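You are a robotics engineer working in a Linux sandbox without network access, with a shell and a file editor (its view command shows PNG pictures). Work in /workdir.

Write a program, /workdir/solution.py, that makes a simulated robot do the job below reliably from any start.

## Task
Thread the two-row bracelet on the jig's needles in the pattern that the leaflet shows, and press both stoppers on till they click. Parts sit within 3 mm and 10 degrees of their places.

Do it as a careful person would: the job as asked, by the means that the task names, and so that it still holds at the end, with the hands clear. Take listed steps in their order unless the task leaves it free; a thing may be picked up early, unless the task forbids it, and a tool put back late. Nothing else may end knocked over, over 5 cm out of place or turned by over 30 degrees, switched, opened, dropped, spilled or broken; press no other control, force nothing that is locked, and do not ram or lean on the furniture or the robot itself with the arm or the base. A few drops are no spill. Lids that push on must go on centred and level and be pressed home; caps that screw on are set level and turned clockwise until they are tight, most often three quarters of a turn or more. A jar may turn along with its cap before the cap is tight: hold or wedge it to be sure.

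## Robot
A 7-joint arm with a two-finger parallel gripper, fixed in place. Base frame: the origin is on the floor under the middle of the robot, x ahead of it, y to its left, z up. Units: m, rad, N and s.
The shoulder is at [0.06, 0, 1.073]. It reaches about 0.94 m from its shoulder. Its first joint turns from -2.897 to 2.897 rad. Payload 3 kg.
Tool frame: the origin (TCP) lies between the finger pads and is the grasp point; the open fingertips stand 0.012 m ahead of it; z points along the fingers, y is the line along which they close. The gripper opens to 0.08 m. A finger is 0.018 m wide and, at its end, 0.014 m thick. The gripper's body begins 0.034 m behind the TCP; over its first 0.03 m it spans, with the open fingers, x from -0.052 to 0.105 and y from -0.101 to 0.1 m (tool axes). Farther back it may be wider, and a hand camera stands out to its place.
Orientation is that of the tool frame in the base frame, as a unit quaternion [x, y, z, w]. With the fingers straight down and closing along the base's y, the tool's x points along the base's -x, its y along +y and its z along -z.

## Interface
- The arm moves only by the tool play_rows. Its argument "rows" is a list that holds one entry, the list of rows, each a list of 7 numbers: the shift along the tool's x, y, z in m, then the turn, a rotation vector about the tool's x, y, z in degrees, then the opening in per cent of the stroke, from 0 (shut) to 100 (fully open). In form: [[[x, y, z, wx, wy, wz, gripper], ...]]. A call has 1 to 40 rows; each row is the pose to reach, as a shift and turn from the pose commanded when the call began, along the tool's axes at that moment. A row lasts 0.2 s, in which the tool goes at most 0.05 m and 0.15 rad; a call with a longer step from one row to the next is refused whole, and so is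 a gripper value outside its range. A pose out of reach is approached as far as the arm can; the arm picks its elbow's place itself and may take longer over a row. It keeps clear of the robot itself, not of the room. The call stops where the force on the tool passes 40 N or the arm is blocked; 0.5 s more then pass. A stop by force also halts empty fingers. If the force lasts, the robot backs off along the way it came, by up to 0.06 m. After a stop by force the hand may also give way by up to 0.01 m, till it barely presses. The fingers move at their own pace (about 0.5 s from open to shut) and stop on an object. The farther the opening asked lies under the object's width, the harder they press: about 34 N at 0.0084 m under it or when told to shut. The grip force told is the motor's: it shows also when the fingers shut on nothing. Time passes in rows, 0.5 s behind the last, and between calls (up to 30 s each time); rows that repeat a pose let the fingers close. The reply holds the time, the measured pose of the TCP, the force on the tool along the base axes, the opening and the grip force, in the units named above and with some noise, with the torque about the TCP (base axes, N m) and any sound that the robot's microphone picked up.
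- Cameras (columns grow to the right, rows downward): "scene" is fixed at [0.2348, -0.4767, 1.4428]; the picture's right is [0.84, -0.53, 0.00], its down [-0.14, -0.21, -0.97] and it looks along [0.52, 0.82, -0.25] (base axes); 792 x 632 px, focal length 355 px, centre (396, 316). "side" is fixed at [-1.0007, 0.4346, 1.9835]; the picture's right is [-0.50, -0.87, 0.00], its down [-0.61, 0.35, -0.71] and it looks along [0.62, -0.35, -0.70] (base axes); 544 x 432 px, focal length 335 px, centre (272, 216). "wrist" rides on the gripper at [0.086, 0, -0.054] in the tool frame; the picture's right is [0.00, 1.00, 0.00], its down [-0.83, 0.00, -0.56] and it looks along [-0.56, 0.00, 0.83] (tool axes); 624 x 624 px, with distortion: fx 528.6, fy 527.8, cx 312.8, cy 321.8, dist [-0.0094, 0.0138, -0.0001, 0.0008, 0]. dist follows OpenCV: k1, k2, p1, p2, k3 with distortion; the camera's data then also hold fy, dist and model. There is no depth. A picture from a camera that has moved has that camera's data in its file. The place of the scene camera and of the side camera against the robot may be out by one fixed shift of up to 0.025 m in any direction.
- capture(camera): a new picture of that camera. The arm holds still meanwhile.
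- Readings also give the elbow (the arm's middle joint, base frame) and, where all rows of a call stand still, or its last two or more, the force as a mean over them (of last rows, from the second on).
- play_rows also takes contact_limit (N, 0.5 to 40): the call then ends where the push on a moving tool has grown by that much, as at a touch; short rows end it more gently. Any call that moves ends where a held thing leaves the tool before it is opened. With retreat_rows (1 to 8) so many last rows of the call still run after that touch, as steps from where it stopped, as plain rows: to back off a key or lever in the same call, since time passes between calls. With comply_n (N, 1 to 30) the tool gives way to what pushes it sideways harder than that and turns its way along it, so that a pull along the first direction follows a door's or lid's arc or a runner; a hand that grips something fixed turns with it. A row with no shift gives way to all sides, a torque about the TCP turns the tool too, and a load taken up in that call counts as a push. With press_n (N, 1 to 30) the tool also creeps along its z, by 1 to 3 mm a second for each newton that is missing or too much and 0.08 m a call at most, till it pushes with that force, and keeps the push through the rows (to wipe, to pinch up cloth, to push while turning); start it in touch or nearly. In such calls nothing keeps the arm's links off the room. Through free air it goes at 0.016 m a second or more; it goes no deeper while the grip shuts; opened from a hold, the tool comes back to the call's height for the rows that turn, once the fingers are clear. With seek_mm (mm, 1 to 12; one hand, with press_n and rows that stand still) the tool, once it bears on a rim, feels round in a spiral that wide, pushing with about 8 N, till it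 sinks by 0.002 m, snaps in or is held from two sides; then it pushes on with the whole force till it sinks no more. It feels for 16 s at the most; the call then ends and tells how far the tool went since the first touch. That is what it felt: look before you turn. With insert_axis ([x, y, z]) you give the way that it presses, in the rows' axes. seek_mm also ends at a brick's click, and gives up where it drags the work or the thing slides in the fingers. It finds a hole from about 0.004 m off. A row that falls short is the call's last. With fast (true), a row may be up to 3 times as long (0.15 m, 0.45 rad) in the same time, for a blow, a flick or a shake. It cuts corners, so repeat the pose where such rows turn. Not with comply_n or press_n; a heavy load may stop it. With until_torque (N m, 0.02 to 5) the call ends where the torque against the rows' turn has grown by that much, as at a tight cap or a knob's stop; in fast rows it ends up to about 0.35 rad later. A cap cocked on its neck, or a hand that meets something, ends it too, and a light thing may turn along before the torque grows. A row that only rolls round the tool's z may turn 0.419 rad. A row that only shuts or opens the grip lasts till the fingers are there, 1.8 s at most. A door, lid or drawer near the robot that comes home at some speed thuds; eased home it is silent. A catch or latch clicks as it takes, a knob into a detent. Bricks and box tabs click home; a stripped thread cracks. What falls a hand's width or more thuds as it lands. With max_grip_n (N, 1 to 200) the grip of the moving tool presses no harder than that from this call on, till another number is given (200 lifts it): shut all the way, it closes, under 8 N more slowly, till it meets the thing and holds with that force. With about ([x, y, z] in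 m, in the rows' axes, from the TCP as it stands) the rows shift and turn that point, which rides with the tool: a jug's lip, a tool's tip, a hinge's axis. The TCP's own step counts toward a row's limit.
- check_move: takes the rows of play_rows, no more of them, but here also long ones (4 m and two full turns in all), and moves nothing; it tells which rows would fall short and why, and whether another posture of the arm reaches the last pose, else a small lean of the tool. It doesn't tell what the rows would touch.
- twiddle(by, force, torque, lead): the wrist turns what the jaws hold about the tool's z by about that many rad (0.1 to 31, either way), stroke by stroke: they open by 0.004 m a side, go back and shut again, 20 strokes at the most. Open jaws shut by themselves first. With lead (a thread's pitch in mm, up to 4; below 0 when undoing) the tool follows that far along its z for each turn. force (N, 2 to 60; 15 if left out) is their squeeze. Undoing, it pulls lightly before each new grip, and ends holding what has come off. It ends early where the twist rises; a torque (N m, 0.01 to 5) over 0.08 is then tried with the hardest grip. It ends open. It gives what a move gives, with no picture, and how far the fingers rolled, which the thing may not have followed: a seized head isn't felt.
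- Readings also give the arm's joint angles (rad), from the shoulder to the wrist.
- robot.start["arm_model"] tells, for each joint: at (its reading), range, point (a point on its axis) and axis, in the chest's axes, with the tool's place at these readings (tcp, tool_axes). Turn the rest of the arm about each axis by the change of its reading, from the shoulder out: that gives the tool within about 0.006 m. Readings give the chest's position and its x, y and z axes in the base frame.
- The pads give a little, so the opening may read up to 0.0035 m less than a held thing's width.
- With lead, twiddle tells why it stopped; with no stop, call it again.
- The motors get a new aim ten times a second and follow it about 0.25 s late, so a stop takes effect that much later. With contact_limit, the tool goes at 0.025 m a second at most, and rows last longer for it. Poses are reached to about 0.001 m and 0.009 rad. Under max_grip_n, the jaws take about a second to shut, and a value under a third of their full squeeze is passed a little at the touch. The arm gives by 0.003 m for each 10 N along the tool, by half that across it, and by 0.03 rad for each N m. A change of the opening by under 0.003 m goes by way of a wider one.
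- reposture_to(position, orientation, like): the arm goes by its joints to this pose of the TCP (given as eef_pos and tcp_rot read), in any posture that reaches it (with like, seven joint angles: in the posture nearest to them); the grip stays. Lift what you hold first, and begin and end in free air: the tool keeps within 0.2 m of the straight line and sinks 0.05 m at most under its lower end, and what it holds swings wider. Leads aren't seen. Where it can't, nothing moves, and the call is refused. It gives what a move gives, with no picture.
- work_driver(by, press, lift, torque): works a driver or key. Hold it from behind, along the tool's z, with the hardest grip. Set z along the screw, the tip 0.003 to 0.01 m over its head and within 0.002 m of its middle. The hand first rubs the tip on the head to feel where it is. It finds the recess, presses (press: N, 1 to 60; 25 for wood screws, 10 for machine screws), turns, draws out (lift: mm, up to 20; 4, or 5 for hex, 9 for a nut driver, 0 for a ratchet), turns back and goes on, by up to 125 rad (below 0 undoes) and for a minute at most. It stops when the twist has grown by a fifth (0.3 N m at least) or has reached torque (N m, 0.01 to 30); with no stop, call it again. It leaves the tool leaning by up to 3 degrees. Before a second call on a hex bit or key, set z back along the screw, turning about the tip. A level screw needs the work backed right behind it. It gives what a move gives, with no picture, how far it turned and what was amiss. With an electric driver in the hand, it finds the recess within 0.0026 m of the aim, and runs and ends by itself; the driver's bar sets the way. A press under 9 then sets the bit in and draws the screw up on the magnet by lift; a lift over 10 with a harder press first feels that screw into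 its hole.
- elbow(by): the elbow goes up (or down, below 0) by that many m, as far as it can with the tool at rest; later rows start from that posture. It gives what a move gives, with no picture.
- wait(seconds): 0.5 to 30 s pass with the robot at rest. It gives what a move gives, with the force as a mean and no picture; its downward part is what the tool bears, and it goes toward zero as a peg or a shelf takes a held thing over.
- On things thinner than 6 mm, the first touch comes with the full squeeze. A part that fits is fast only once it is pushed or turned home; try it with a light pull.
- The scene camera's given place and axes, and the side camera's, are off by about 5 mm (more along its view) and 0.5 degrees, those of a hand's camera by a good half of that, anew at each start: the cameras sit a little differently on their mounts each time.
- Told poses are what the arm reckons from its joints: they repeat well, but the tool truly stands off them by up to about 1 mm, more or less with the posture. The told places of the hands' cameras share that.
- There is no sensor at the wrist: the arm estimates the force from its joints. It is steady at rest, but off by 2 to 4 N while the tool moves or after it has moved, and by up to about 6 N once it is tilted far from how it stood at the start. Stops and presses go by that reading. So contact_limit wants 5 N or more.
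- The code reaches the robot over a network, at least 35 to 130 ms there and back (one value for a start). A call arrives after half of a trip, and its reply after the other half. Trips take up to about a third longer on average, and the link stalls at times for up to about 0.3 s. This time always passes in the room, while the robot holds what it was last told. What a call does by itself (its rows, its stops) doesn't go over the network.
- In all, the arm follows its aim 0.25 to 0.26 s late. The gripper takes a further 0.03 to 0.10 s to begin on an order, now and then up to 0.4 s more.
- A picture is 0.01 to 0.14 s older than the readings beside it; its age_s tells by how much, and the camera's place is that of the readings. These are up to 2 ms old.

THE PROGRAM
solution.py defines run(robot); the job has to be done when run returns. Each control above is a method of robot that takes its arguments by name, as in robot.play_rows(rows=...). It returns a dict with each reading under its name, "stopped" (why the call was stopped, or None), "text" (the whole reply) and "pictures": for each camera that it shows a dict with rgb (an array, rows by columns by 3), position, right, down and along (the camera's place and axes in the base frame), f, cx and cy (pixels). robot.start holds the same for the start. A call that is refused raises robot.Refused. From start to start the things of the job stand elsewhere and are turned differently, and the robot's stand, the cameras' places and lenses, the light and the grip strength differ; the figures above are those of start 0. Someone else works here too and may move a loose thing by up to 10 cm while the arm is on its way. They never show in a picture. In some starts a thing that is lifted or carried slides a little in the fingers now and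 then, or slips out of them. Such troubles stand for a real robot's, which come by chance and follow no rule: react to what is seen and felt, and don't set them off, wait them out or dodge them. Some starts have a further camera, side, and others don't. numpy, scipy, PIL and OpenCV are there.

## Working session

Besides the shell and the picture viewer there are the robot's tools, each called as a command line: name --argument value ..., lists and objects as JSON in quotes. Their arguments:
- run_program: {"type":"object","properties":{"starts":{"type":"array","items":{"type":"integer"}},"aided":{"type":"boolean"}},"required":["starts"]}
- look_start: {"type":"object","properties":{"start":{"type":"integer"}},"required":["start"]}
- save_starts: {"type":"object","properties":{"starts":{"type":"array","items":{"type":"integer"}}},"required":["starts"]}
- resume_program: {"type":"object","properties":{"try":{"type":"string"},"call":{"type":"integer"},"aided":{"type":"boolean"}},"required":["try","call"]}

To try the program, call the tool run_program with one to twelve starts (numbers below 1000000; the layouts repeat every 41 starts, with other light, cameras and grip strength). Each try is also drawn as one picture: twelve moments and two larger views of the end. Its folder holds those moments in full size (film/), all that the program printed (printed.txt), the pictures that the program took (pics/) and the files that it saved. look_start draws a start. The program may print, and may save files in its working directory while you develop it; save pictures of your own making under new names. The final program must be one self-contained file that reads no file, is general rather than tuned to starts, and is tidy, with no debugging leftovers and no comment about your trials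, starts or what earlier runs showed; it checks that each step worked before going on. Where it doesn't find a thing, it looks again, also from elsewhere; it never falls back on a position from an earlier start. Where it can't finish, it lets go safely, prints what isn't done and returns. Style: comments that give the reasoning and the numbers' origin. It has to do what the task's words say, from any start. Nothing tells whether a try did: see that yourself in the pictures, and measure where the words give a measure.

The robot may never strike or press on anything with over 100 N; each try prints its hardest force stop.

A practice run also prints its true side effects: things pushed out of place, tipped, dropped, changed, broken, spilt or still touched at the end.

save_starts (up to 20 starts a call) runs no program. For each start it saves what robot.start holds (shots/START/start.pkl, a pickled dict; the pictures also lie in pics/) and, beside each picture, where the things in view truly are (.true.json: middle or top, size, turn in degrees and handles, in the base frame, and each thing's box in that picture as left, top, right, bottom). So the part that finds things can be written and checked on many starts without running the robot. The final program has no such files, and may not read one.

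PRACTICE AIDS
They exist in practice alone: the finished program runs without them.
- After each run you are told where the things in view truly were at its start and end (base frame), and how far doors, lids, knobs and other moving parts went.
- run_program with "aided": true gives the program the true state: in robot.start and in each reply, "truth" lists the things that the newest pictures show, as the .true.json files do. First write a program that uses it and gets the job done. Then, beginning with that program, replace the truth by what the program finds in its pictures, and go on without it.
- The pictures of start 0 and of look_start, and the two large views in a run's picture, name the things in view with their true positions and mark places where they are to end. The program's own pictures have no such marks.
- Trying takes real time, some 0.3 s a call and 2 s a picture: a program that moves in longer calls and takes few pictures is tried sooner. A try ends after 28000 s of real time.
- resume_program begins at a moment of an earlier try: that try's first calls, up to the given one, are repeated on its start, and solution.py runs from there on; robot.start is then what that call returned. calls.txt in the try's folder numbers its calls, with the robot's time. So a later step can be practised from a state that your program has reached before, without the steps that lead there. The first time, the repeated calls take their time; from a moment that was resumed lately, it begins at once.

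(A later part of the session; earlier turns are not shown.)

```bash
cd /workdir && cat src/e_leaf.py src/f_find.py
```

```text
PANEL = np.array([66.9, 86.8]) * MM
GRID_TOP = 0.278
PRINTED = {"end": (0, 0, -0.7), "spacer": (0.23, 0.63, -1.0), "stopper": (0, 0, -1.7), "paper": (0, 0, 0),
           "teal": (-0.87, 0, -1.25), "cream": (0.07, 0.2, -0.5), "orange": (0.8, 0.53, -1.15)}


def read_leaflet(view, jig):
    step, top, left = 0.5 * MM, GRID_TOP + 0.04, 0.25
    flat, _ = view.flatten(jig @ LEAFLET, np.arange(top, -0.02, -step), np.arange(left, -left, -step))
    grey = np.log(flat.mean(-1) + 4)
    ink = cv2.morphologyEx(grey, cv2.MORPH_BLACKHAT, np.ones((9, 9)))
    down, across = np.median(ink, 1), np.median(ink, 0)
    grids = [left / step + shift + scale * PANEL[0] / step * np.arange(-3, 4)
             for shift in range(-45, 46) for scale in np.arange(0.96, 1.04, 0.004)]
    columns = max(grids, key=lambda lines: np.interp(lines, np.arange(len(across)), across).sum())
    rows = 40 + down[40:120].argmax() + np.arange(3) * np.diff(columns).mean() * PANEL[1] / PANEL[0]

    def colour(row, column):
        return np.median(cv2.getRectSubPix(flat, (11, 11), (column, row)), (0, 1))

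    steps = []
    for panel in range(1, 14):
        row, column = rows[panel // 6], columns[panel % 6:][:2].mean()
        paper = colour(row + 35 * MM / step, column + 26 * MM / step)
        pair = [tint(colour(row + down * MM / step, column + aside * MM / step), paper) for down, aside in ((40, -7.2), (41.5, 6.8))]
        steps.append(tuple(nearest_colour(c, PRINTED) for c in pair))
    paired = all((a == b or {a, b} <= BEADS) and a != "paper" for a, b in steps)
    height = sum(SIZE.get(a, BEAD_SIZE)[2] for a, _ in steps[:-1])
    fits = steps[-1] == ("stopper", "stopper") and abs(STACK_FOOT + height - STACK_TOP) < 4 * MM
    return steps if paired and fits else None


def coloured(view, part, white, leeway):
    colour = tint(shade(view, part), white)
    alike = {kind: COLOURS[kind] for kind in (BARS if part.kind in BARS else BEADS if part.kind in BEADS else [part.kind])}
    return colour_gap(colour, COLOURS[part.kind]) < leeway and nearest_colour(colour, alike) == part.kind


def fit_resting(view, room, kind, frame, tilt=0.0):
    part = Part(kind, frame.copy())
    lying = abs(frame[2, 2]) < 0.7
    turns = [tilt, tilt, 0.08] if kind in BARS else [0, tilt, 0.15] if lying else [tilt, tilt, 0]
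    for _ in range(2 if tilt else 1):
        part.at[:] = view.on_level([view.project(part.at)], room.floor(part.at) + part.height / 2)[0]
        settle(view, part, [1.5 * MM, 1.5 * MM, 0, *turns], turn("z", heading(part.frame[:3, 2])), 200, DOUBT * (tilt > 0))
    part.blur = np.linalg.norm(part.at - view.frame[:3, 3])
    return part


def merit(part):
    return part.support + 0.3 * (part.bore - 0.4) * (part.bore != 0)


def fit_toppled(view, room, kind, level, last):
    if kind in BARS:
        turns = [turn("x", roll) for roll in (0, 45, 90, 135)]
    else:
        turns = [np.eye(3)] + [turn("z", way) @ turn("y", 90) for way in range(0, 180, 30)]
        turns += [rotation @ turn("x", 180) for rotation in turns if kind == "stopper"]
    guesses = [(level @ pose(rotation=rotation), tilt, -0.5 * tilt) for rotation in turns for tilt in (0, 0.15)] + [(last, 0, 0.04)]
    fits = [(fit_resting(view, room, kind, frame, tilt), bonus) for frame, tilt, bonus in guesses]
    return max(fits, key=lambda fit: merit(fit[0]) + fit[1])[0]


def fit_part(view, room, kind, frame, leeway):
    level = pose(frame[:3, 3], turn("z", heading(frame[:3, 0])))
    part = fit_resting(view, room, kind, level)
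    if kind in room.toppled and not (part.bore > 0.7 and part.support > 0.6):
        part = fit_toppled(view, room, kind, level, frame)
        trace("toppled?", kind, round(part.support, 2), round(part.bore, 2), round(np.degrees(np.arccos(np.clip(part.frame[2, 2], -1, 1)))))  # DEV
    if part.upright:
        sound = part.support > 0.42 and (part.bore > 0.55 or kind == "stopper")
    else:
        sound, leeway = part.support > 0.6, max(leeway, 0.4)
    return part if sound and coloured(view, part, room.white, leeway) else None


def in_sight(view, part):
    return view.free(view.project(apply(part.frame, part.outline(view)[0]))).mean()


def steepness(view, part):
    ray = view.frame[:3, 3] - part.at
    return ray[2] / np.linalg.norm(ray)


def hides(view, part, point):
    hull = cv2.convexHull(view.project(apply(part.frame, part.hull)).astype(np.float32))
    return cv2.pointPolygonTest(hull, view.project(point), True) > -2


def update_parts(view, room, target=None):
    view.cover(apply(room.jig, corners(np.array([18 * MM, 39 * MM, room.stack - STACK_FOOT])) + UP * (room.stack + STACK_FOOT) / 2), 3)
    kept = []
    for old in room.parts:
        if old is target or (steepness(view, old) > 0.75 and in_sight(view, old) > 0.95):
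            new = fit_part(view, room, old.kind, old.frame, 0.7)
            if new is None:
                trace("lost", old.kind, room.local(old.at) * 1e3)  # DEV
                continue
            if new.blur < old.blur or old is target or np.linalg.norm(new.at - old.at) > 4 * MM:
                old.frame, old.blur, old.support, old.bore = new.frame, new.blur, new.support, new.bore
        kept.append(old)
    room.parts = []
    for part in sorted(kept, key=lambda part: -part.support):
        if all(np.linalg.norm(part.at - other.at) > 10 * MM for other in room.parts):
            room.parts.append(part)
    for is_bar, x, y, yaw, _ in sorted(candidates(view, room.jig), key=lambda c: (not c[0], -c[4])):
        spot = apply(room.jig, [x, y, 9 * MM])
        probe = Part("end" if is_bar else "cream", pose(spot, room.jig[:3, :3] @ turn("z", yaw)))
        if steepness(view, probe) < 0.7 or in_sight(view, probe) < 0.9 or room.wall_gap(spot) < 5 * MM or x < FRONT:
            continue
        kind = nearest_colour(tint(shade(view, probe), room.white), COLOURS)
        if kind == "plate" or (kind in BARS) != is_bar or any(hides(view, part, spot) for part in room.parts):
            continue
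        part = fit_part(view, room, kind, probe.frame, 0.25)
        if part is not None and all(np.linalg.norm(part.at - other.at) > 10 * MM for other in room.parts):
            trace("new", kind, room.local(part.at) * 1e3, round(part.support, 2), round(part.bore, 2))  # DEV
            room.parts.append(part)
```

```bash
cd /workdir && cat src/g_plan.py
```

```text
THREAD_DEPTH = 25 * MM
TIP_HALF, TIP_AHEAD = 9 * MM, 12 * MM
PITCH_RANGE = (-25, 42)
AWKWARD = 7


class Plan:
    def __init__(self, part, frame, cost, jaw=0.0, width=0.0, shift=None):
        self.part, self.frame, self.cost, self.jaw, self.width, self.shift = part, frame, cost, jaw, width, shift


def shifted(frame, shift):
    return pose(frame[:3, 3] + shift, frame[:3, :3])


def raised(frame, height):
    return shifted(frame, height * UP)


def shortfall(value, wanted):
    return np.maximum(0, 1 - value / wanted) ** 2


def reach_from_above(frames):
    return np.minimum.reduce([reach_margin(np.array([raised(f, h) for f in frames])) for h in (0, 0.1, TRAVEL)])


def hole_axis(kind, rotation):
    axis = rotation[:, 2]
    return -axis if axis[2] > 0 and kind != "stopper" else axis


def standing_pitch(kind, rotation):
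    axis = rotation[:, 2]
    return wrap(np.degrees(np.arctan2(axis[0], -axis[2])) - 8, 360 if kind == "stopper" else 180) + 8


def closing_ways(part):
    along, axis = heading(part.frame[:3, 0]), heading(part.frame[:3, 2])
    if abs(part.frame[2, 2]) < 0.5:
        ways = [(axis + half, part.size[0], 0) for half in (0, 180)]
    elif part.kind in BARS:
        ways = [(along + half + skew, part.size[1], skew) for half in (0, 180) for skew in range(-30, 31, 10)]
        ways += [(along + quarter + skew, part.size[0], skew) for quarter in (90, 270) for skew in (0, -6, 6)]
    else:
        ways = [(yaw, part.size[0], 0) for yaw in range(0, 360, 5)]
    if part.upright:
        return [(*way, pitch) for way in ways for pitch in (0, -8, 8, -16, 16, -24, 24, 28, 32, 40)]

    def rights(yaw, pitch):
        wanted = standing_pitch(part.kind, hand(yaw, pitch).T @ part.frame[:3, :3])
        reached = np.clip(wanted, *PITCH_RANGE)
        return abs(wanted - reached) < 25 or abs(reached - pitch) > 60

    return [(*way, pitch) for way in ways for pitch in (0, 16, *PITCH_RANGE) if rights(way[0], pitch)]


def plan_grasp(room, part, like=None):
    floor = room.floor(part.at)
    points, radii = room.obstacles(part)
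    near = np.linalg.norm(points - part.at, axis=1) < 0.075
    points, radii = np.r_[points[near], [part.at + UP]], np.r_[radii[near], 0]
    usual = heading(room.jig[:3, 0]) + 90
    ways = closing_ways(part)
    if like is not None:
        ways = [way for way in ways if Rotation.from_matrix(like.frame[:3, :3].T @ hand(way[0], way[3])).magnitude() < 0.15]
    if not ways:
        return None
    frames = np.array([pose(part.at - 6 * MM * hand(yaw, pitch)[:, 2], hand(yaw, pitch)) for yaw, _, _, pitch in ways])
    body, reach = room.body_gap(frames, part), reach_from_above(frames)
    costs = np.array([(abs(pitch) / 12 + abs(skew) / 12 + 1.5 * (width > 30 * MM)) * (1 if part.upright else 0.3) + abs(wrap(yaw - usual)) / 200
                      for yaw, width, skew, pitch in ways])
    costs += 8 * shortfall(body, (25 if part.upright else 12) * MM) + 4 * shortfall(reach, 25 * MM)
    clear = (4.5 if part.kind == "stopper" and part.upright else 1.8) * MM
    best = None
    for index in np.argsort(costs):
        if best is not None and costs[index] > best.cost:
            break
        if body[index] < 6 * MM or reach[index] < 2 * MM:
            continue
        (yaw, width, skew, pitch), rotation = ways[index], frames[index, :3, :3]
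        down = -rotation[2]
        across = part.kind in BARS and width < 30 * MM
        sides = TIP_HALF if across else part.size[1] / 2
        span = width / np.cos(np.radians(skew)) + 2 * sides * abs(np.tan(np.radians(skew)))
        aside, lift = (a.ravel() * MM for a in np.meshgrid(np.arange(-6, 6.1, 1.5) * (1.5 if across else 1), (0, 2, 4)))
        drop = part.at[2] - floor - clear - lift
        ahead = (TIP_HALF * abs(down[0]) + TIP_AHEAD * down[2] - drop - aside * down[0]) / down[2]
        tools = np.array([pose(part.at - rotation @ [x, 0, z], rotation) for x, z in zip(aside, ahead)])
        overlap = TIP_AHEAD - ahead + part.height / 2
        hold = 6 * shortfall(overlap / part.height, 0.8) + (aside / (9 * MM if across else 4 * MM)) ** 2 * 0.6 + lift / (2 * MM)
        hold[overlap < max(3.5 * MM, 0.6 * part.height * (part.kind in BEADS or not part.upright))] = np.inf
        local = into(tools, points)
        for slack, price in ((6 * MM, 0), (4 * MM, 0.5), (2.5 * MM, 1.5)):
            jaw = span + 2 * slack
            gap = (box_gap(fingers(jaw, slack), local) - radii).min(1)
            total = np.where(gap > 0.5 * MM, costs[index] + hold + price + 5 * shortfall(gap, 5 * MM), np.inf)
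            if total.min() < (np.inf if best is None else best.cost):
                best = Plan(part, tools[total.argmin()], total.min(), jaw, width)
                best.info = dict(yaw=round(wrap(yaw - usual)), pitch=pitch, skew=skew, w=round(width * 1e3), aside=round(aside[total.argmin()] * 1e3, 1), lift=round(lift[total.argmin()] * 1e3), slack=slack * 1e3, gap=round(gap[total.argmin()] * 1e3, 1), body=round(body[index] * 1e3), reach=round(reach[index] * 1e3), cost=round(total.min(), 1))  # DEV
                best.info = " ".join(f"{k}={v}" for k, v in best.info.items())  # DEV
    return best


def drag_goals(room, part):
    points, radii = room.obstacles(part)
    start, shape = part.frame, (np.zeros((1, 3)), part.size[None] / 2)
    goals = []
    for angle in range(0, 360, 30):
        way = room.jig[:3, :3] @ turn("z", angle)[:, 0]
        for length in (30 * MM, 55 * MM, 90 * MM):
            path = np.array([shifted(start, way * step) for step in np.arange(0, length + 5 * MM, 5 * MM)])
            if part.kind in BARS:
                gaps = (box_gap(shape, into(path, points)) - radii).min(1)
            else:
                gaps = (np.linalg.norm(into(path, points), axis=-1) - radii).min(1) - part.size[0] / 2
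            end = path[-1, :3, 3]
            if gaps.min() < min(gaps[0] - MM, 3 * MM) or room.local(end)[0] < FRONT + 0.03 or room.wall_gap(end) < 0.03:
                break
            part.frame = path[-1]
            grasp = plan_grasp(room, part)
            part.frame = start
            goals.append(((grasp.cost if grasp else 20) + length / 0.04 + 3 * shortfall(gaps[1:].min(), 8 * MM), way * length))
    return sorted(goals, key=lambda goal: goal[0])


def plan_drag(room, part):
    points, radii = room.obstacles(part)
    top = part.at + UP * part.height / 2
    leans = np.array([(yaw, pitch, roll) for yaw in range(0, 360, 15) for pitch in (0, -12, 12, -24, 24, 36) for roll in (0, -12, 12, -24, 24)])
    rotations = [hand(yaw, pitch) @ turn("x", roll) for yaw, pitch, roll in leans]
    frames = np.array([pose(top + r @ (np.sign(r[2].round(3)) * [TIP_HALF, 11 * MM, TIP_AHEAD]), r) for r in rotations])
    for price, shift in drag_goals(room, part)[:8]:
        costs = abs(leans[:, 1]) / 24 + abs(leans[:, 2]) / 12
        for share in (0, 0.5, 1):
            moved = np.array([shifted(frame, share * shift) for frame in frames])
            near = np.linalg.norm(points - top - share * shift, axis=1) < 0.06
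            tips = (box_gap(fingers(0), into(moved, points[near])) - radii[near]).min(1, initial=1)
            body, reach = room.body_gap(moved, part), reach_from_above(moved)
            costs += 3 * shortfall(body, 20 * MM) + shortfall(reach, 25 * MM) + 2 * shortfall(tips, 4 * MM)
            costs[(body < 5 * MM) | (reach < 2 * MM) | (tips < 0)] = np.inf
        if np.isfinite(costs.min()):
            trace("drag plan", part.kind, leans[costs.argmin()], round(costs.min(), 1), round(price, 1), shift @ room.jig[:3, :3] * 1e3)  # DEV
            return Plan(part, frames[costs.argmin()], price + costs.min(), shift=shift)
    return None


def plan_rest(room, held):
    points, radii = room.obstacles()
    spots = apply(room.jig, [[x, y, 0] for x in np.arange(-0.12, 0.11, 0.02) for y in np.arange(-0.36, 0.37, 0.02)])
    space = (np.linalg.norm(spots[:, None, :2] - points[:, :2], axis=-1) - radii).min(1)
    space[(abs(room.local(spots)[:, :2]) < PLATE[:2] / 2).all(1)] = 0
    pitch = np.clip(standing_pitch(held.kind, held.frame[:3, :3]), *PITCH_RANGE)
    rotations = np.array([hand(yaw, pitch) for yaw in range(0, 360, 15)])
    lowest = (apply(held.frame, held.hull) @ rotations[0].T)[:, 2].min()
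    best = None
    for index in np.argsort(-space)[:40]:
        spot = np.r_[spots[index, :2], room.floor(spots[index]) - lowest]
        frames = np.array([pose(spot - (r @ held.at) * [1, 1, 0], r) for r in rotations])
        costs = (8 * shortfall(room.body_gap(frames), 15 * MM) + 8 * shortfall(reach_from_above(frames), 40 * MM)
                 + 8 * shortfall(space[index], 70 * MM) + abs(wrap(np.arange(0, 360, 15) - heading(room.jig[:3, 0]) - 60)) / 200)
        if best is None or costs.min() < best.cost:
            best = Plan(held, frames[costs.argmin()], costs.min())
    return best


def threading_pose(room, held, y):
    axis = hole_axis(held.kind, held.frame[:3, :3])
    along = held.frame[:3, 0] if held.kind in BARS else np.cross([0, 1, 0], axis) / np.hypot(axis[0], axis[2])
    in_hand = np.c_[along, np.cross(axis, along), axis]
    centre = apply(room.jig, [0, y, NEEDLE_TIP + held.size[2] / 2])
    rotations = [room.jig[:3, :3] @ turn("z", quarter) @ in_hand.T for quarter in (90, -90)]
    frames = [pose(centre - rotation @ held.at, rotation) for rotation in rotations]
    deep = np.array([raised(frame, -min(THREAD_DEPTH, NEEDLE_TIP - room.stack)) for frame in frames])
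    turning = abs(wrap(np.array([split_yaw(frame)[0] for frame in frames]) - heading(room.jig[:3, 0]) - 60))
    costs = turning / 100 + 8 * shortfall(room.body_gap(deep), 10 * MM) + 4 * shortfall(reach_margin(deep), 25 * MM)
    return frames[costs.argmin()]
```

```bash
cd /workdir && cat src/h_job.py
```

```text
LOOK_HEIGHT = 100 * MM


class Unfinished(Exception):
    pass


def level_axes(tool):
    return np.c_[np.cross(tool[:3, 1], UP), tool[:3, 1], UP]


class Job:
    def __init__(self, robot):
        self.robot, self.arm = robot, Arm(robot)
        self.room, self.held, self.surveys = None, None, 0
        self.middles, self.undone = [], []

    @property
    def yaw(self):
        return heading(self.room.jig[:3, 0])

    def over_jig(self, yaw, pitch=0, back=0.0, height=TRAVEL):
        return pose(apply(self.room.jig, UP * height) + back * hand(self.yaw + yaw)[:, 0], hand(self.yaw + yaw, pitch))

    def sight(self, point, rotation, distance, row):
        ray = rotation @ self.arm.mount[:3, :3] @ [0, row, 1] / np.hypot(row, 1)
        return pose(apply(self.room.jig, point) - distance * ray - rotation @ self.arm.mount[:3, 3], rotation)

    def travel(self, target, **options):
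        def lifted(frame):
            return raised(frame, max(0, self.room.jig[2, 3] + TRAVEL - frame[2, 3]))

        def inward(frame):
            way = (self.room.jig[:3, 3] - frame[:3, 3]) * [1, 1, 0]
            return pose(frame[:3, 3] + way * min(1, 0.1 / max(np.linalg.norm(way), MM)), frame[:3, :3])

        start, end = lifted(self.arm.aim), lifted(target)
        direct = np.array(between(start, end, 0.02))
        ends_gap = self.room.hand_wall_gap(np.array([start, end])).min()
        cramped = self.room.hand_wall_gap(direct).min() < min(0.03, ends_gap - 2 * MM) or reach_margin(direct).min() < 2 * MM
        return self.arm.move(start, *([inward(start), inward(end)] if cramped else []), end, target, **options)

    def find_jig(self):
        arm = self.arm
        for radius, pitch in ((0.45, 8), (0.40, 0), (0.5, 16)):
            for azimuth in (15, 50, -25, -50, 0, 35, 70):
                sweep = np.linspace(heading(arm.aim[:3, 3]), azimuth, 5)[1:]
                arm.move(*[pose(turn("z", a) @ [radius, 0, 1.17], hand(a, pitch)) for a in sweep])
                jig = spot_jig(arm.look(f"search{azimuth}"), TABLE_GUESS)
                if jig is None:
                    continue
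                self.room = Room(jig)
                arm.move(self.sight([0, 0, 0], hand(self.yaw, 20), 0.4, -0.1))
                if np.isfinite(mark_pixels(arm.look("confirm"), jig)[:, 0]).sum() >= 4:
                    return
        raise Unfinished("the jig was not found")

    def calibrate(self):
        sightings, mat = [], []
        ring = apply(self.room.jig, rectangle(PLATE + 40 * MM, 0, 4 * MM))
        for stand in ((0, 20, 0, 0.36), (0,), (-60,), (55,), (170,), (125,), (90, -20, 0.08), (90, 25, -0.07, 0.225), (90,)):
            self.travel(self.over_jig(*stand))
            view = self.arm.look(f"cal{stand}")
            sightings.append((view, mark_pixels(view, self.room.jig)))
            mat.append(view.sample(view.project(ring)[None])[0][view.free(view.project(ring)) > 0])
        jig, self.arm.fix, miss = fit_jig(sightings, self.room.jig, True)
        trace("jig", jig[:3, 3], heading(jig[:3, 0]), miss, [int(np.isfinite(m[:, 0]).sum()) for _, m in sightings])  # DEV
        if miss > 1.5:
            raise Unfinished("the jig's marks do not agree between the views")
        self.room = Room(jig, np.median(np.concatenate(mat), 0))

    def read_pattern(self):
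        for pitch, distance in ((-15, 0.45), (-22, 0.47), (-8, 0.45)):
            self.travel(self.sight([0.26, 0, 0.12], hand(self.yaw, pitch), distance, -0.12))
            steps = read_leaflet(self.arm.look("leaf"), self.room.jig)
            if steps is not None:
                return steps
        raise Unfinished("the leaflet could not be read")

    def survey(self):
        room, views = self.room, []
        x, shift = ((-0.015, 0), (0.03, 0.07), (-0.06, -0.07))[self.surveys % 3]
        self.surveys += 1
        self.arm.jaw = STROKE
        for y in np.linspace(-0.38, 0.38, 5) + shift:
            stands = [self.sight([x, y, 0], hand(self.yaw, pitch), 0.39, -0.1) for pitch in (24, 16, 8, 0, -8, -16)]
            fit = (reach_margin(np.array(stands)) > 0.01) & (room.hand_wall_gap(np.array(stands)) > 0.02)
            if fit.any():
                self.travel(stands[fit.argmax()])
                views.append(self.arm.look(f"sur{y:.2f}"))
        for yaw in (-60, 125) if self.surveys > 1 else ():
            self.travel(self.over_jig(yaw))
            views.append(self.arm.look(f"plate{yaw}"))
        trays = find_trays(views, room.jig, room.white)
        room.trays = trays if len(trays) >= len(room.trays) else room.trays
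        for view in views:
            update_parts(view, room)

    def rest(self):
        azimuth = heading(self.room.jig[:3, 3] - SHOULDER)
        return self.travel(pose(SHOULDER * [1, 1, 0] + turn("z", azimuth) @ [0.51, 0, self.room.jig[2, 3] + 0.34], hand(azimuth, 20)))

    def keep_posture(self):
        if abs(self.arm.reply["joint angles"][2]) > 0.9 and self.rest():
            self.arm.untwist()

    def check(self, part, tag=""):
        update_parts(self.arm.look(f"{part.kind}_{tag}", 3), self.room, part)
        trace("seen", part in self.room.parts, self.room.local(part.at) * 1e3, round(part.support, 2), round(part.bore, 2), part.upright)  # DEV
        return part in self.room.parts

    def drag(self, plan):
        arm, part, planned = self.arm, plan.part, plan.part.at.copy()
        arm.jaw = 0
        if not (self.travel(raised(plan.frame, 70 * MM)) and self.check(part, "drag")) or np.linalg.norm(part.at - planned) > 6 * MM:
            return
        touch = shifted(plan.frame, part.at - planned)
        if not arm.move(raised(touch, 20 * MM)):
            return
        arm.move(raised(touch, -4 * MM), stride=3 * MM, contact_limit=6)
        if -3.5 * MM < arm.aim[2, 3] - touch[2, 3] < 6 * MM:
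            pressed = raised(arm.aim, -1.5 * MM)
            arm.play([pressed])
            arm.move(shifted(pressed, plan.shift), stride=5 * MM, contact_limit=20)
            part.at[:] += 0.85 * (arm.aim[:3, 3] - pressed[:3, 3]) * [1, 1, 0]
            part.failures = 0
        arm.move(raised(arm.aim, 70 * MM))
        self.check(part, "dragged")

    def approach(self, grasp):
        self.arm.jaw = grasp.jaw
        if not (self.travel(raised(grasp.frame, LOOK_HEIGHT)) and self.check(grasp.part, "look")):
            return None
        grasp = plan_grasp(self.room, grasp.part, grasp)
        trace("plan", grasp.info if grasp else "REPLAN")  # DEV
        return grasp

    def straddle(self, grasp):
        arm = self.arm
        arm.jaw = grasp.jaw
        if not arm.move(raised(grasp.frame, 22 * MM)):
            return None
        if not arm.move(grasp.frame, stride=6 * MM, contact_limit=8):
            trace("BLOCK", round((arm.aim[2, 3] - grasp.frame[2, 3]) * 1e3, 1))  # DEV
            if arm.aim[2, 3] - grasp.frame[2, 3] > 2.5 * MM:
                return None
            arm.move(raised(arm.aim, 0.7 * MM))
        if not grasp.part.trusted:
            return grasp.part.copy()
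        view = arm.look(f"{grasp.part.kind}_down", 0)
        seen = settle(view, grasp.part.copy(), [0, MM, 1.2 * MM, 0, 0, 0], level_axes(view.tool), doubt=DOUBT)
        there = seen.support > 0.42 and np.linalg.norm(seen.at - grasp.part.at) < 2.2 * MM
        trace("down" if there else "BLOCK gone", (seen.at - grasp.part.at) @ level_axes(view.tool) * 1e3, round(seen.support, 2))  # DEV
        return seen if there else None

    def pick(self, grasp):
        arm, held = self.arm, self.straddle(grasp)
        if held is None:
            return False
        if not -3.5 * MM < arm.grip(0) - grasp.width < 1.5 * MM:
            trace("BLOCK width", arm.reply["opening"])  # DEV
            arm.grip(grasp.jaw)
            return False
        self.room.parts.remove(grasp.part)
        if not grasp.part.trusted:
            self.held = Part(held.kind, inverse(arm.measured()) @ held.frame)
            self.put_down()
            return False
        view = arm.look(f"{held.kind}_shut", 0)
        axes = level_axes(view.tool)
        held.at[:] += axes[:, 1] * (np.median(self.middles or 0) - axes[:, 1] @ (held.at - view.tool[:3, 3]))
        if held.kind in BARS and grasp.width < 30 * MM:
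            held.frame[:3, :3] = turn("z", wrap(heading(axes[:, 0]) - heading(held.frame[:3, 0]), 180)) @ held.frame[:3, :3]
        before = held.at.copy()  # DEV
        if held.kind in BARS:
            settle(view, held, [1.2 * MM, 0.3 * MM, 0, 0, 0, 0.08 * (grasp.width > 30 * MM)], axes)
        else:
            settle(view, held, [0, 0.3 * MM * (held.kind in BEADS), 2 * MM, 0, 0, 0], axes, doubt=DOUBT)
        held.frame = inverse(view.tool) @ held.frame
        if held.kind != "stopper":
            self.middles.append(held.at[1])
        self.held = held
        LOG[-1][1]["held"] = held.frame.copy()  # DEV
        trace("shut", held.at * 1e3, "moved", (apply(view.tool, held.at) - before) @ axes * 1e3, round(held.support, 2), round(held.bore, 2))  # DEV
        return True

    def holding(self):
        if self.held is not None and self.arm.reply["opening"] < 4 * MM:
            trace("RELEASED by itself", self.held.kind)  # DEV
            self.room.toppled.add(self.held.kind)
            self.held = None
        return self.held is not None

    def release(self):
        self.arm.grip(self.arm.reply["opening"] + 10 * MM)
        self.held = None

    def put_down(self):
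        arm, held = self.arm, self.held
        plan = plan_rest(self.room, held)
        trace("SET DOWN", held.kind, self.room.local(plan.frame[:3, 3]) * 1e3, round(plan.cost, 1))  # DEV
        if not self.travel(raised(plan.frame, 15 * MM)) and self.holding():
            self.travel(raised(plan.frame, 15 * MM))
        if not self.holding():
            return
        arm.move(raised(arm.aim, plan.frame[2, 3] - arm.aim[2, 3] - 3 * MM), stride=4 * MM, contact_limit=6)
        arm.move(raised(arm.aim, 0.7 * MM))
        spot = apply(arm.aim, held.at)
        self.release()
        arm.move(raised(arm.aim, 40 * MM))
        self.room.toppled.add(held.kind)
        spot[2] = self.room.floor(spot) + held.size[2] / 2
        self.room.parts.append(Part(held.kind, pose(spot, turn("z", heading((arm.aim @ held.frame)[:3, 0]) * (held.kind in BARS)))))

    def fetch(self, kind):
        room, searches = self.room, 0
        for attempt in range(1, 20):
            self.keep_posture()
            parts = [part for part in room.parts if part.kind == kind]
            grasps = list(filter(None, (plan_grasp(room, part) for part in parts)))
            for grasp in grasps:
                grasp.cost += 3 * grasp.part.failures
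            if all(grasp.cost > AWKWARD for grasp in grasps):
                grasps += [drag for drag in (plan_drag(room, part) for part in parts) if drag and attempt % 4]
            if not grasps or attempt % 5 == 0:
                searches += 1
                if searches > 1:
                    room.toppled.add(kind)
                if searches > 5:
                    break
                trace("RESURVEY", kind)  # DEV
                self.survey()
                continue
            plan = min(grasps, key=lambda plan: plan.cost)
            plan.part.failures += 1
            if plan.shift is not None:
                trace("SHIFT", kind, room.local(plan.part.at) * 1e3, plan.shift @ room.jig[:3, :3] * 1e3)  # DEV
                self.drag(plan)
                continue
            trace("FETCH", kind, room.local(plan.part.at) * 1e3, plan.info)  # DEV
            plan = self.approach(plan)
            if plan and self.pick(plan):
                return
        raise Unfinished(f"no {kind} could be picked up")

    def follow_slide(self):
        held = self.held
        view = self.arm.look(f"{held.kind}_above", 0)
        LOG[-1][1]["held"] = held.frame.copy()  # DEV
        spread = [0.5 * MM, 0, 2.5 * MM, 0, 0.04 * (held.kind in BARS), 0]
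        now = inverse(view.tool) @ settle(view, Part(held.kind, view.tool @ held.frame), spread, level_axes(view.tool), doubt=DOUBT).frame
        swing = Rotation.from_matrix(now[:3, :3] @ held.frame[:3, :3].T).magnitude()
        trace("above", (now[:3, 3] - held.at) * 1e3, round(np.degrees(swing), 1))  # DEV
        if np.linalg.norm(now[:3, 3] - held.at) > 1.6 * MM or swing > 0.06:
            trace("SLID")  # DEV
            held.frame = now
        return view

    def enter(self, y):
        arm, room, held = self.arm, self.room, self.held
        depth = min(THREAD_DEPTH, NEEDLE_TIP - room.stack - 2.5 * MM)
        for shift in np.array([0, 0, 1.5, -1.5]) * MM:
            hover = raised(threading_pose(room, held, y), 8 * MM)
            nearby = np.linalg.norm(arm.aim[:3, 3] - hover[:3, 3]) < 0.02 and arm.aim[2, 3] > hover[2, 3] - 4 * MM
            if not nearby and not self.travel(hover) and self.holding():
                continue
            if not self.holding():
                return None
            self.follow_slide()
            level = threading_pose(room, held, y)
            level = shifted(level, shift * level_axes(level)[:, 0])
            if not arm.move(raised(level, 3 * MM)):
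                continue
            arm.move(raised(level, -depth), stride=4 * MM, contact_limit=8)
            if level[2, 3] - arm.aim[2, 3] > 4.5 * MM:
                return level
            trace("MISS", round(shift * 1e3, 1), round((level[2, 3] - arm.aim[2, 3]) * 1e3, 1))  # DEV
            arm.move(raised(level, 8 * MM))
        return None

    def press(self, start, reach):
        arm, clicks = self.arm, self.arm.clicks
        for depth in np.arange(MM, reach, MM):
            if not arm.play([raised(start, -depth)]) or arm.clicks > clicks or arm.reply["ft_force"][2] > 28:
                break
        arm.play([raised(arm.aim, max(0, arm.measured()[2, 3] - arm.aim[2, 3]))])

    def press_from_above(self, y):
        arm, room = self.arm, self.room
        top = apply(room.jig, [0, y, room.stack + SIZE["stopper"][2] + MM])
        touch = pose(top + UP * TIP_AHEAD, hand(self.yaw + 90))
        arm.move(raised(arm.aim, 25 * MM))
        arm.jaw = 0
        if self.travel(raised(touch, 12 * MM)):
            arm.move(raised(touch, -2 * MM), stride=3 * MM, contact_limit=6)
            self.press(arm.aim, 11 * MM)

    def thread(self, y):
        arm, kind, clicks = self.arm, self.held.kind, self.arm.clicks
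        if self.enter(y) is None:
            if self.holding():
                self.put_down()
            return False
        if kind == "stopper" and arm.clicks == clicks:
            self.press(arm.aim, 13 * MM)
            trace("CLICK" if arm.clicks > clicks else "NOCLICK")  # DEV
        self.release()
        if not self.in_place(kind, y):
            trace("NOT PLACED")  # DEV
            self.room.toppled.add(kind)
            return False
        for _ in range(2):
            if kind == "stopper" and arm.clicks == clicks:
                self.press_from_above(y)
                trace("RECLICK", arm.clicks - clicks)  # DEV
        if kind == "stopper" and arm.clicks == clicks:
            self.undone.append("a stopper is on its needle but did not click")
        return True

    def in_place(self, kind, y):
        room = self.room
        self.arm.move(raised(self.arm.aim, max(0, room.jig[2, 3] + TRAVEL - self.arm.aim[2, 3])))
        self.arm.jaw = STROKE
        for yaw, pitch in ((0, -15), (30, 0), (-30, -5)):
            distance = 0.16 + 0.8 * (STACK_TOP - room.stack)
            self.travel(self.sight([0, 0, room.stack], hand(self.yaw + yaw, pitch), distance, -0.1))
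            view = self.arm.look(f"{kind}_front")
            part = Part(kind, room.jig @ pose([0, y, room.stack + SIZE.get(kind, BEAD_SIZE)[2] / 2], turn("z", 90)))
            LOG[-1][1]["part"] = part.frame.copy()  # DEV
            height, part.holes = part.at[2], []
            settle(view, part, [0, 0.5 * MM, 1.2 * MM, 0, 0, 0], room.jig[:3, :3], doubt=DOUBT)
            colour = tint(shade(view, part), room.white)
            gap = colour_gap(colour, COLOURS[kind])
            trace("placed", kind, round((part.at[2] - height) * 1e3, 1), round(part.support, 2), round(gap, 2))  # DEV
            if part.support > 0.38 and (gap < 0.45 or nearest_colour(colour, COLOURS) == kind) and abs(part.at[2] - height) < 3.5 * MM:
                return True
        return False

    def build(self):
        self.find_jig()
        self.calibrate()
        steps = self.read_pattern()
        self.survey()
        LOG[0][1].update(jig=self.room.jig, white=self.room.white, trays=self.room.trays)  # DEV
        for left, right in steps:
            for kind, y in [(left, 0.0)] if left in BARS else [(left, PITCH / 2), (right, -PITCH / 2)]:
                for _ in range(6):
                    self.fetch(kind)
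                    if self.thread(y):
                        break
                else:
                    raise Unfinished(f"a {kind} would not go on")
            self.room.stack += SIZE.get(left, BEAD_SIZE)[2]

    def withdraw(self):
        if self.room is not None:
            if self.holding():
                self.put_down()
            self.rest()


def run(robot):
    job = Job(robot)
    try:
        try:
            job.build()
        except (Unfinished, robot.Refused) as reason:
            job.undone.append(str(reason))
        job.withdraw()
        print("Not done: " + "; ".join(job.undone) if job.undone else "The bracelet is threaded and both stoppers have clicked.")
    finally:  # DEV
        dump()  # DEV
```

```bash
cd /workdir && cat dev/mk.sh dev/mkx.sh dev/devhead.py dev/topple.py dev/sum.sh dev/sub.py dev/show.py dev/load.py; ls runs; df -h . | tail -1
```

```text
cd /workdir; cat src/a_base.py dev/devhead.py src/[b-z]_*.py > solution.py; python -m py_compile solution.py
cd /workdir; cat src/a_base.py dev/devhead.py src/[b-z]_*.py dev/restore.py - > solution.py; python -m py_compile solution.py
import pickle, sys, time
LOG = []
TRACE = open("trace.txt", "w", buffering=1)
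np.set_printoptions(precision=2, suppress=True, linewidth=200)
def trace(*a): print(*a, file=TRACE)
def dump():
    out = []
    for tag, r in LOG:
        r = dict(r); p = dict(r["pictures"]["wrist"]); p["rgb"] = cv2.imencode(".jpg", np.asarray(p["rgb"]), [cv2.IMWRITE_JPEG_QUALITY, 97, cv2.IMWRITE_JPEG_SAMPLING_FACTOR, cv2.IMWRITE_JPEG_SAMPLING_FACTOR_444])[1]
        r["pictures"] = {"wrist": p}; out.append((tag, r))
    pickle.dump(out, open("log.pkl", "wb"))
_survey = Job.survey
def survey(job):
    _survey(job)
    if job.surveys > 1: return
    room, arm, ghosts = job.room, job.arm, []
    LOG[0][1].update(jig=room.jig, white=room.white, trays=room.trays)
    for kind, pitch, height in TOPPLE:
        job.fetch(kind)
        room.parts += ghosts
        plan = plan_rest(room, job.held)
        room.parts = [p for p in room.parts if p not in ghosts]
        base = np.degrees(np.arcsin(np.clip(arm.aim[2, 0], -1, 1)))
        spots = [pose([*plan.frame[:2, 3], room.jig[2, 3] + height], hand(job.yaw + yaw, pitch)) for yaw in (90, 120, 60, 150, 180, -90, -60)]
        spot = max(spots, key=lambda f: min(room.body_gap(f[None])[0], reach_margin(f[None])[0], reach_margin(raised(f, 0.15)[None])[0]))
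        job.travel(spot)
        job.release()
        arm.move(raised(arm.aim, 0.05))
        ghosts.append(Part("cream", pose([*spot[:2, 3], room.jig[2, 3] + 0.008])))
        room.toppled.add(kind)
        trace("TOPPLED", kind, room.local(spot[:3, 3]) * 1e3)
    job.survey()
    T = {tuple(t["centre"]): t for _, r in LOG[-7:] for t in r.get("truth") or []}
    print([(t["name"][:8], t["tilt"]) for t in T.values() if 3 < t["tilt"] < 177 or ("stopper" in t["name"] and t["tilt"] > 3)])
    print([(p.kind, round(np.degrees(np.arccos(np.clip(p.frame[2, 2], -1, 1))))) for p in room.parts if not p.upright], len(room.parts))
Job.survey = survey
cd /workdir
for d in "$@"; do echo "== $d  $(grep -c '^shut' $d/trace.txt) picks"; awk '
/^FETCH/{f=$0; shown=0}
function hdr(){ if(!shown){print substr(f,1,150); shown=1} }
/^above/{ab=$0}
/^  look/{lk=$2}
/^SLID/{hdr(); print "   SLID #" lk, ab}
/^(MISS|NOT|NOCLICK|seen False|SET|SHIFT|BLOCK|RELE|RESU|RECL|REPL|REFU|ELBOWX)/{hdr(); print "   #" lk, $0}
/^  play/ && (!/None$/ || / row [0-9]+ \(/) && !/changed by as much/{hdr(); print "   #" lk, substr($0,1,220)}
/^placed/ && ($4<0.5 || $5>0.38 || $3>2 || $3<-2){hdr(); print "   #" lk, $0}
' $d/trace.txt; done
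def sub(path,*pairs):
    s=open('/workdir/src/'+path).read()
    for a,b in pairs:
        if isinstance(a,tuple):
            i=s.index(a[0]); j=s.index(a[1],i); s=s[:i]+b+s[j:]
        else:
            assert a in s,(path,a)
            s=s.replace(a,b)
    open('/workdir/src/'+path,'w').write(s)
exec(open('dev/load.py').read())
L=log(sys.argv[1]); ims=[]
for i,(tag,r) in enumerate(L):
    sel=sys.argv[2]
    if re.fullmatch(r'[\d,-]+',sel):
        if not any(int(s.split('-')[0])<=i<=int(s.split('-')[-1]) for s in sel.split(',')): continue
    elif not re.search(sel,tag): continue
    im=r['pictures']['wrist']['rgb'].copy()
    if len(sys.argv)>5: x0,y0,x1,y1=map(int,sys.argv[5].split(',')); im=im[y0:y1,x0:x1].copy()
    cv2.putText(im,f'{i} {tag}',(5,22),0,0.7*im.shape[1]/624+0.15,(255,0,0),1+(im.shape[1]>400)); ims.append(im)
sheet(ims,int(sys.argv[3]),int(sys.argv[4]),'dev/a.png')
import glob,sys,pickle,json,time,re
sys.path.insert(0,'dev')
from sheet import sheet
def trace(*a): pass
for f in sorted(glob.glob('src/*.py')): exec(compile(open(f).read(),f,'exec'))
np.set_printoptions(precision=2,suppress=True,linewidth=180)
def truth(s):
    T={}
    for c in ['scene','wrist','side']:
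        for t in json.load(open(f'shots/{s}/pics/000_{c}.true.json'))['things']: T[tuple(t['centre'])]=t
    return list(T.values())
def draw(im,view,part,k=1,col=(255,0,255)):
    for p in view.project(apply(part.frame,part.outline(view)[0])): cv2.circle(im,(int((p[0]+.5)*k*16-8),int((p[1]+.5)*k*16-8)),12,col,-1,cv2.LINE_AA,4)
def crop(view,part,r=40,size=200,text='',col=(255,0,255)):
    k=size/(2*r);c=np.round(view.project(part.at)).astype(int)
    im=cv2.getRectSubPix(view.rgb.astype(np.uint8),(2*r,2*r),(c[0]-0.5,c[1]-0.5));im=cv2.resize(im,(size,size),interpolation=cv2.INTER_CUBIC)
    for p in view.project(apply(part.frame,part.outline(view)[0])):
        q=(p-(c-r)+.5)*k-.5; cv2.circle(im,(int(q[0]*16),int(q[1]*16)),10,col,-1,cv2.LINE_AA,4)
    for i,t in enumerate(text.split('\n')): cv2.putText(im,t,(2,12+13*i),0,0.42,(255,255,0),1)
    return im
def log(run):
    L=pickle.load(open(run+'/log.pkl','rb'))
    for t,r in L:
        p=r['pictures']['wrist']
        if p['rgb'].ndim<3: p['rgb']=cv2.imdecode(p['rgb'],1)
    return L
def getview(r,margin=3):
    v=View(r['pictures']['wrist'],r['fix']); v.tool=r['aim']
    for b in box_corners(fingers(r['opening'])): v.cover(apply(v.tool,b),margin)
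    return v
def getroom(L):
    room=Room(L[0][1]['jig'],L[0][1]['white']); room.trays=L[0][1]['trays']; return room
002_start1
004_start1
005_start1
006_start1
007_start0
007_start2
007_start5
007_start9
008_start0
009_start11
009_start13
009_start15
009_start16
009_start19
009_start23
009_start3
009_start4
009_start7
009_start8
010_start4
011_start11
011_start2
011_start4
011_start9
012_start11
012_start13
012_start15
012_start2
012_start7
012_start9
013_start15
014_start9
015_start13
016_start13
017_start7
018_start0
018_start11
018_start13
018_start15
018_start19
018_start3
018_start7
018_start9
019_start13
020_start1
020_start11
020_start13
020_start15
021_start2
021_start4
022_start5
022_start6
/dev/vda        252G  4.8G   77G   6% /
```

```bash
cd /workdir && grep -n -B8 -A4 -i "force\|40 N" runs/022_start5/printed.txt | cut -c1-260 | head -120
```

```text
(no output)
```

```bash
cd /workdir && ls runs/022_start5; cat runs/022_start5/printed.txt | cut -c1-300; grep -n "^  play" runs/022_start5/trace.txt | grep -v "None$" | cut -c1-250 | head -40; cat dev/restore.py
```

```text
calls.txt
film
film.png
log.pkl
pics
printed.txt
solution.py
trace.txt
[('orange b', 90), ('teal bar', 90), ('cream ba', 90)]
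[('cream', 90), ('teal', 90), ('stopper', 68), ('orange', 100)] 21
The bracelet is threaded and both stoppers have clicked.
102:  play 4 [389.4 258.5 752.9] [-0.1  0.8 -0.5] [1.4, 0.1, 0.3] 0.0238 128.1   stopped in row 4: the force on the tool changed by as much as was asked; the commanded pose now lies on the row's line, as far along as the tool got
156:  play 4 [347.1 286.4 752.9] [-0.5 -0.4 -0.4] [1.5, -0.6, -1.5] 0.0289 199.3   stopped in row 4: the force on the tool changed by as much as was asked; the commanded pose now lies on the row's line, as far along as the tool got
235:  play 1 [461.2  56.8 757.1] [0.1 0.6 0.1] [0.8, -0.3, -0.5] 0.0136 280.5   stopped in row 1: the force on the tool passed its limit at 40 N (the readings are from after the stop); the commanded pose is now the measured one
329:  play 5 [381.5 238.  754.3] [-1.3  0.1 -2.1] [3.7, 0.5, -1.7] 0.0156 399.3   stopped in row 5: the force on the tool changed by as much as was asked; the commanded pose now lies on the row's line, as far along as the tool got
367:  play 4 [374.4 366.6 752.9] [-0.   0.6 -0.5] [2.5, -0.9, -1.0] 0.0292 444.3   stopped in row 4: the force on the tool passed its limit at 40 N (the readings are from after the stop); the commanded pose is now the measured one
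462:  play 5 [487.3   8.7 755.9] [ 2.4 -0.7 -2.8] [-1.2, 0.3, 0.2] 0.0156 557.6   stopped in row 5: the force on the tool changed by as much as was asked; the commanded pose now lies on the row's line, as far along as the tool got
503:  play 5 [487.4   8.  756.1] [ 3.2 -0.1 -3.2] [-0.6, -1.5, 1.4] 0.0156 603.6   stopped in row 5: the force on the tool changed by as much as was asked; the commanded pose now lies on the row's line, as far along as the tool got
630:  play 9 [516.6 352.1 764.6] [ 2.3 -0.2 -5.6] [-0.2, -1.1, 0.5] 0.0 774.8   stopped in row 9: the force on the tool changed by as much as was asked; the commanded pose now lies on the row's line, as far along as the tool got
632:  play 6 [531.6 378.3 769.2] [ 7.6 27.2  1.1] [0.0, -2.3, -1.0] 0.0 776.5   stopped in row 2: the force on the tool passed its limit at 40 N (the readings are from after the stop); the commanded pose is now the measured one
642:  play 9 [507.8 343.7 766.5] [ 2.1  0.7 -6.3] [0.6, -1.4, 0.9] 0.0 793.8   stopped in row 9: the force on the tool changed by as much as was asked; the commanded pose now lies on the row's line, as far along as the tool got
677:  play 9 [599.8 686.  765. ] [ 4.6  0.5 -4.9] [3.9, 0.3, -1.3] 0.0 841.6   stopped in row 9: the force on the tool changed by as much as was asked; the commanded pose now lies on the row's line, as far along as the tool got
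741:  play 9 [411.8  27.  765.1] [-0.6 -0.8 -5.3] [2.8, -2.1, 0.3] 0.0 929.2   stopped in row 9: the force on the tool changed by as much as was asked; the commanded pose now lies on the row's line, as far along as the tool got
771:  play 3 [503.9 291.3 922.1] [-2.4  0.6 -5.8] [1.4, -0.8, 0.2] 0.0126 959.7   stopped in row 3: the force on the tool changed by as much as was asked; the commanded pose now lies on the row's line, as far along as the tool got
777:  play 3 [503.9 291.3 922.1] [-1.4 -0.6 -6.5] [4.7, -1.2, -0.9] 0.0126 964.0   stopped in row 3: the force on the tool changed by as much as was asked; the commanded pose now lies on the row's line, as far along as the tool got
783:  play 3 [503.9 292.8 922.1] [-1.6 -0.4 -6.2] [3.3, -0.9, -0.9] 0.0126 968.2   stopped in row 3: the force on the tool changed by as much as was asked; the commanded pose now lies on the row's line, as far along as the tool got
789:  play 3 [503.9 289.8 922.1] [-2.4 -0.1 -5.8] [2.9, 0.1, -0.7] 0.0126 972.6   stopped in row 3: the force on the tool changed by as much as was asked; the commanded pose now lies on the row's line, as far along as the tool got
794:  play 5 [483.2  61.6 759.5] [-1.   0.2 -1.9] [3.7, -0.2, -2.6] 0.0126 978.5   stopped in row 5: the force on the tool changed by as much as was asked; the commanded pose now lies on the row's line, as far along as the tool got
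818:  play 2 [381.9 236.7 753.4] [ 0.  -1.3 -1.9] [3.5, 0.2, -0.8] 0.0129 1004.6   stopped in row 2: the force on the tool changed by as much as was asked; the commanded pose now lies on the row's line, as far along as the tool got
868:  play 5 [488.4  49.2 755.2] [ 3.  -0.9 -3.2] [0.5, -2.8, -1.0] 0.0126 1058.3   stopped in row 5: the force on the tool changed by as much as was asked; the commanded pose now lies on the row's line, as far along as the tool got


def restore(robot, run, index):
    L = pickle.load(open(f"/workdir/runs/{run}/log.pkl", "rb"))
    job = Job(robot)
    head, r = L[0][1], L[index][1]
    job.room = Room(head["jig"], head["white"]); job.room.trays = head["trays"]
    LOG.append(("head", {**r, **{k: head[k] for k in ("jig", "white", "trays")}, "pictures": {"wrist": {**r["pictures"]["wrist"], "rgb": cv2.imdecode(r["pictures"]["wrist"]["rgb"], 1)}}}))
    job.arm.fix = r["fix"]
    job.arm.mount = inverse(r["aim"]) @ View({**r["pictures"]["wrist"], "rgb": np.zeros((8, 8, 3))}).told
    job.arm.mounts = [job.arm.mount] * 20
    job.arm.jaw = robot.start["opening"]
    return job


def true_near(point):
    things = LOG[-1][1].get("truth") or []
    things = things["things"] if isinstance(things, dict) else things
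    return min(things, key=lambda t: np.linalg.norm(np.array(t["centre"]) - point)) if things else None
```

```bash
cd /workdir && for d in runs/01[89]* runs/02*; do echo "$d $(grep '^jig' $d/trace.txt | cut -c1-120) blocks: $(grep '^BLOCK' $d/trace.txt | cut -d' ' -f2 | tr '\n' ' ')"; done; sed -n 228,238p runs/022_start5/trace.txt | cut -c1-200;  sed -n 624,646p runs/022_start5/trace.txt | cut -c1-200
```

```text
runs/018_start0 jig [0.41 0.51 0.74] 45.25796377339694 0.4654392989384207 [5, 5, 5, 5, 5, 5, 5, 5, 5] blocks: 
runs/018_start11 jig [0.57 0.14 0.74] 0.27864492840414096 0.38911644035321624 [5, 5, 5, 5, 0, 0, 0, 5, 1] blocks: 
runs/018_start13 jig [0.36 0.46 0.74] 44.6102290283686 0.37866348385273785 [5, 5, 5, 5, 0, 0, 0, 5, 5] blocks: 
runs/018_start15 jig [ 0.5  -0.07  0.74] -0.3220472500958548 0.33753395608486225 [5, 5, 5, 5, 5, 4, 5, 5, 5] blocks: 
runs/018_start19 jig [ 0.45 -0.41  0.74] -44.8009310773564 0.3463891118774576 [5, 5, 5, 5, 5, 3, 0, 5, 5] blocks: 
runs/018_start3 jig [0.61 0.04 0.74] 0.19247055424039802 0.29148618121040454 [5, 5, 5, 5, 5, 5, 5, 5, 5] blocks: 
runs/018_start7 jig [ 0.41 -0.41  0.74] -45.14625995718376 0.2869168242979777 [5, 5, 5, 5, 5, 5, 5, 5, 5] blocks: 
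runs/018_start9 jig [ 0.51 -0.21  0.74] -45.38457322344713 0.43218592633714564 [5, 5, 5, 5, 5, 5, 5, 5, 5] blocks: 1.4 
runs/019_start13  blocks: 
runs/020_start1 jig [0.57 0.07 0.74] 0.046072651910392864 0.3005114368526218 [5, 5, 5, 5, 5, 5, 5, 5, 5] blocks: 
runs/020_start11 jig [0.57 0.14 0.74] 0.2540262645128521 0.3733043543192414 [5, 5, 5, 5, 0, 0, 0, 5, 1] blocks: 
runs/020_start13 jig [0.36 0.46 0.74] 44.82426798858212 0.37989114009815683 [5, 5, 5, 5, 0, 0, 0, 5, 5] blocks: 
runs/020_start15 jig [ 0.5  -0.07  0.74] -0.43139383734689973 0.42847060150583194 [5, 5, 5, 5, 5, 4, 5, 5, 5] blocks: 
runs/021_start2 jig [0.35 0.46 0.74] 44.88670500580355 0.2180744736870899 [5, 5, 5, 5, 5, 5, 5, 5, 5] blocks: 
runs/021_start4 jig [0.41 0.41 0.74] 45.28175076185325 0.3110545096421466 [5, 5, 5, 5, 5, 5, 5, 5, 5] blocks: 
runs/022_start5 jig [0.5  0.28 0.74] 0.014625991505735616 0.3895214663549427 [5, 5, 5, 5, 5, 5, 5, 5, 5] blocks: 0.5 0.4 0.5 
runs/022_start6 jig [0.36 0.46 0.74] 45.3210194665205 0.3626451734082914 [5, 5, 5, 5, 5, 5, 5, 5, 5] blocks: gone 
toppled? stopper True 0.53 0.0 0.62 0.0 90
seen True [ -43.89 -226.41    9.  ] 0.93 0.98 True
plan yaw=30 pitch=0 skew=0 w=14 aside=0.0 lift=0 slack=6.0 gap=4.7 body=49 reach=93 cost=0.2
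  play 2 [460.4  56.5 778.9] [ 0.4 -0.3  0.6] [3.2, -0.3, -1.0] 0.0265 277.0   None
  play 4 [460.4  56.5 756.9] [ 0.3 -1.  -0.1] [3.8, -0.5, -0.3] 0.0262 278.5   None
  look 46 end_down
down [ 0.    0.01 -0.7 ] 0.97
  play 1 [461.2  56.8 757.1] [0.1 0.6 0.1] [0.8, -0.3, -0.5] 0.0136 280.5   stopped in row 1: the force on the tool passed its limit at 40 N (the readings are from after the stop); the commanded pose 
  look 47 end_shut
shut [-0.48 -0.25 10.06] moved [ 0.74  0.05 -0.  ] 0.93 0.95
  play 12 [504.  282.4 933.2] [ 0.  -0.2  0.4] [2.8, -1.3, -1.2] 0.0136 284.9   None
drag plan cream [135  24   0] 1.6 2.5 [15.   25.98  0.  ]
SHIFT cream [ 9.74 71.81  7.43] [15.   25.98  0.  ]
  play 19 [516.3 352.3 838.6] [ 0.3  0.2 -0.6] [1.6, -2.6, -0.7] 0.0 769.6   None
  look 123 cream_drag
seen True [ 9.98 71.53  7.43] 0.9 0.94 True
  play 2 [516.6 352.1 788.6] [-0.  -0.   0.8] [1.9, -1.3, -0.8] 0.0 772.3   None
  play 9 [516.6 352.1 764.6] [ 2.3 -0.2 -5.6] [-0.2, -1.1, 0.5] 0.0 774.8   stopped in row 9: the force on the tool changed by as much as was asked; the commanded pose now lies on the row's line, as f
  play 1 [516.6 352.3 769.2] [ 0.7 -0.1 -1.2] [0.3, -2.0, 3.1] 0.0 775.6   None
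  play 6 [531.6 378.3 769.2] [ 7.6 27.2  1.1] [0.0, -2.3, -1.0] 0.0 776.5   stopped in row 2: the force on the tool passed its limit at 40 N (the readings are from after the stop); the commanded pose 
  play 2 [517.6 353.8 841.3] [ 0.1 -0.1  0.5] [0.0, 0.4, -1.4] 0.0 777.7   None
  look 124 cream_dragged
seen True [ 7.52 68.92  7.43] 0.81 0.95 True
drag plan cream [135  24 -12] 2.1 3.3 [ 0. 30.  0.]
SHIFT cream [ 7.52 68.92  7.43] [ 0. 30.  0.]
  play 8 [507.7 344.2 840.5] [ 0.4 -0.2  0.2] [-0.2, -1.7, -0.4] 0.0 788.6   None
  look 125 cream_drag
seen True [ 7.62 68.47  7.43] 0.79 0.96 True
  play 2 [507.8 343.7 790.5] [-0.1 -0.8 -0.1] [0.8, -1.1, -0.1] 0.0 791.3   None
  play 9 [507.8 343.7 766.5] [ 2.1  0.7 -6.3] [0.6, -1.4, 0.9] 0.0 793.8   stopped in row 9: the force on the tool changed by as much as was asked; the commanded pose now lies on the row's line, as fa
  play 1 [507.8 344.6 771.6] [ 0.5  0.1 -1.2] [-0.8, -2.8, 4.5] 0.0 794.6   None
  play 7 [507.8 374.6 771.6] [ 1.  -0.4 -1. ] [0.6, -3.7, 2.5] 0.0 796.6   None
  play 2 [507.8 374.6 841.6] [-0.2  0.2  1. ] [0.1, -2.3, -1.4] 0.0 797.6   None
  look 126 cream_dragged
```

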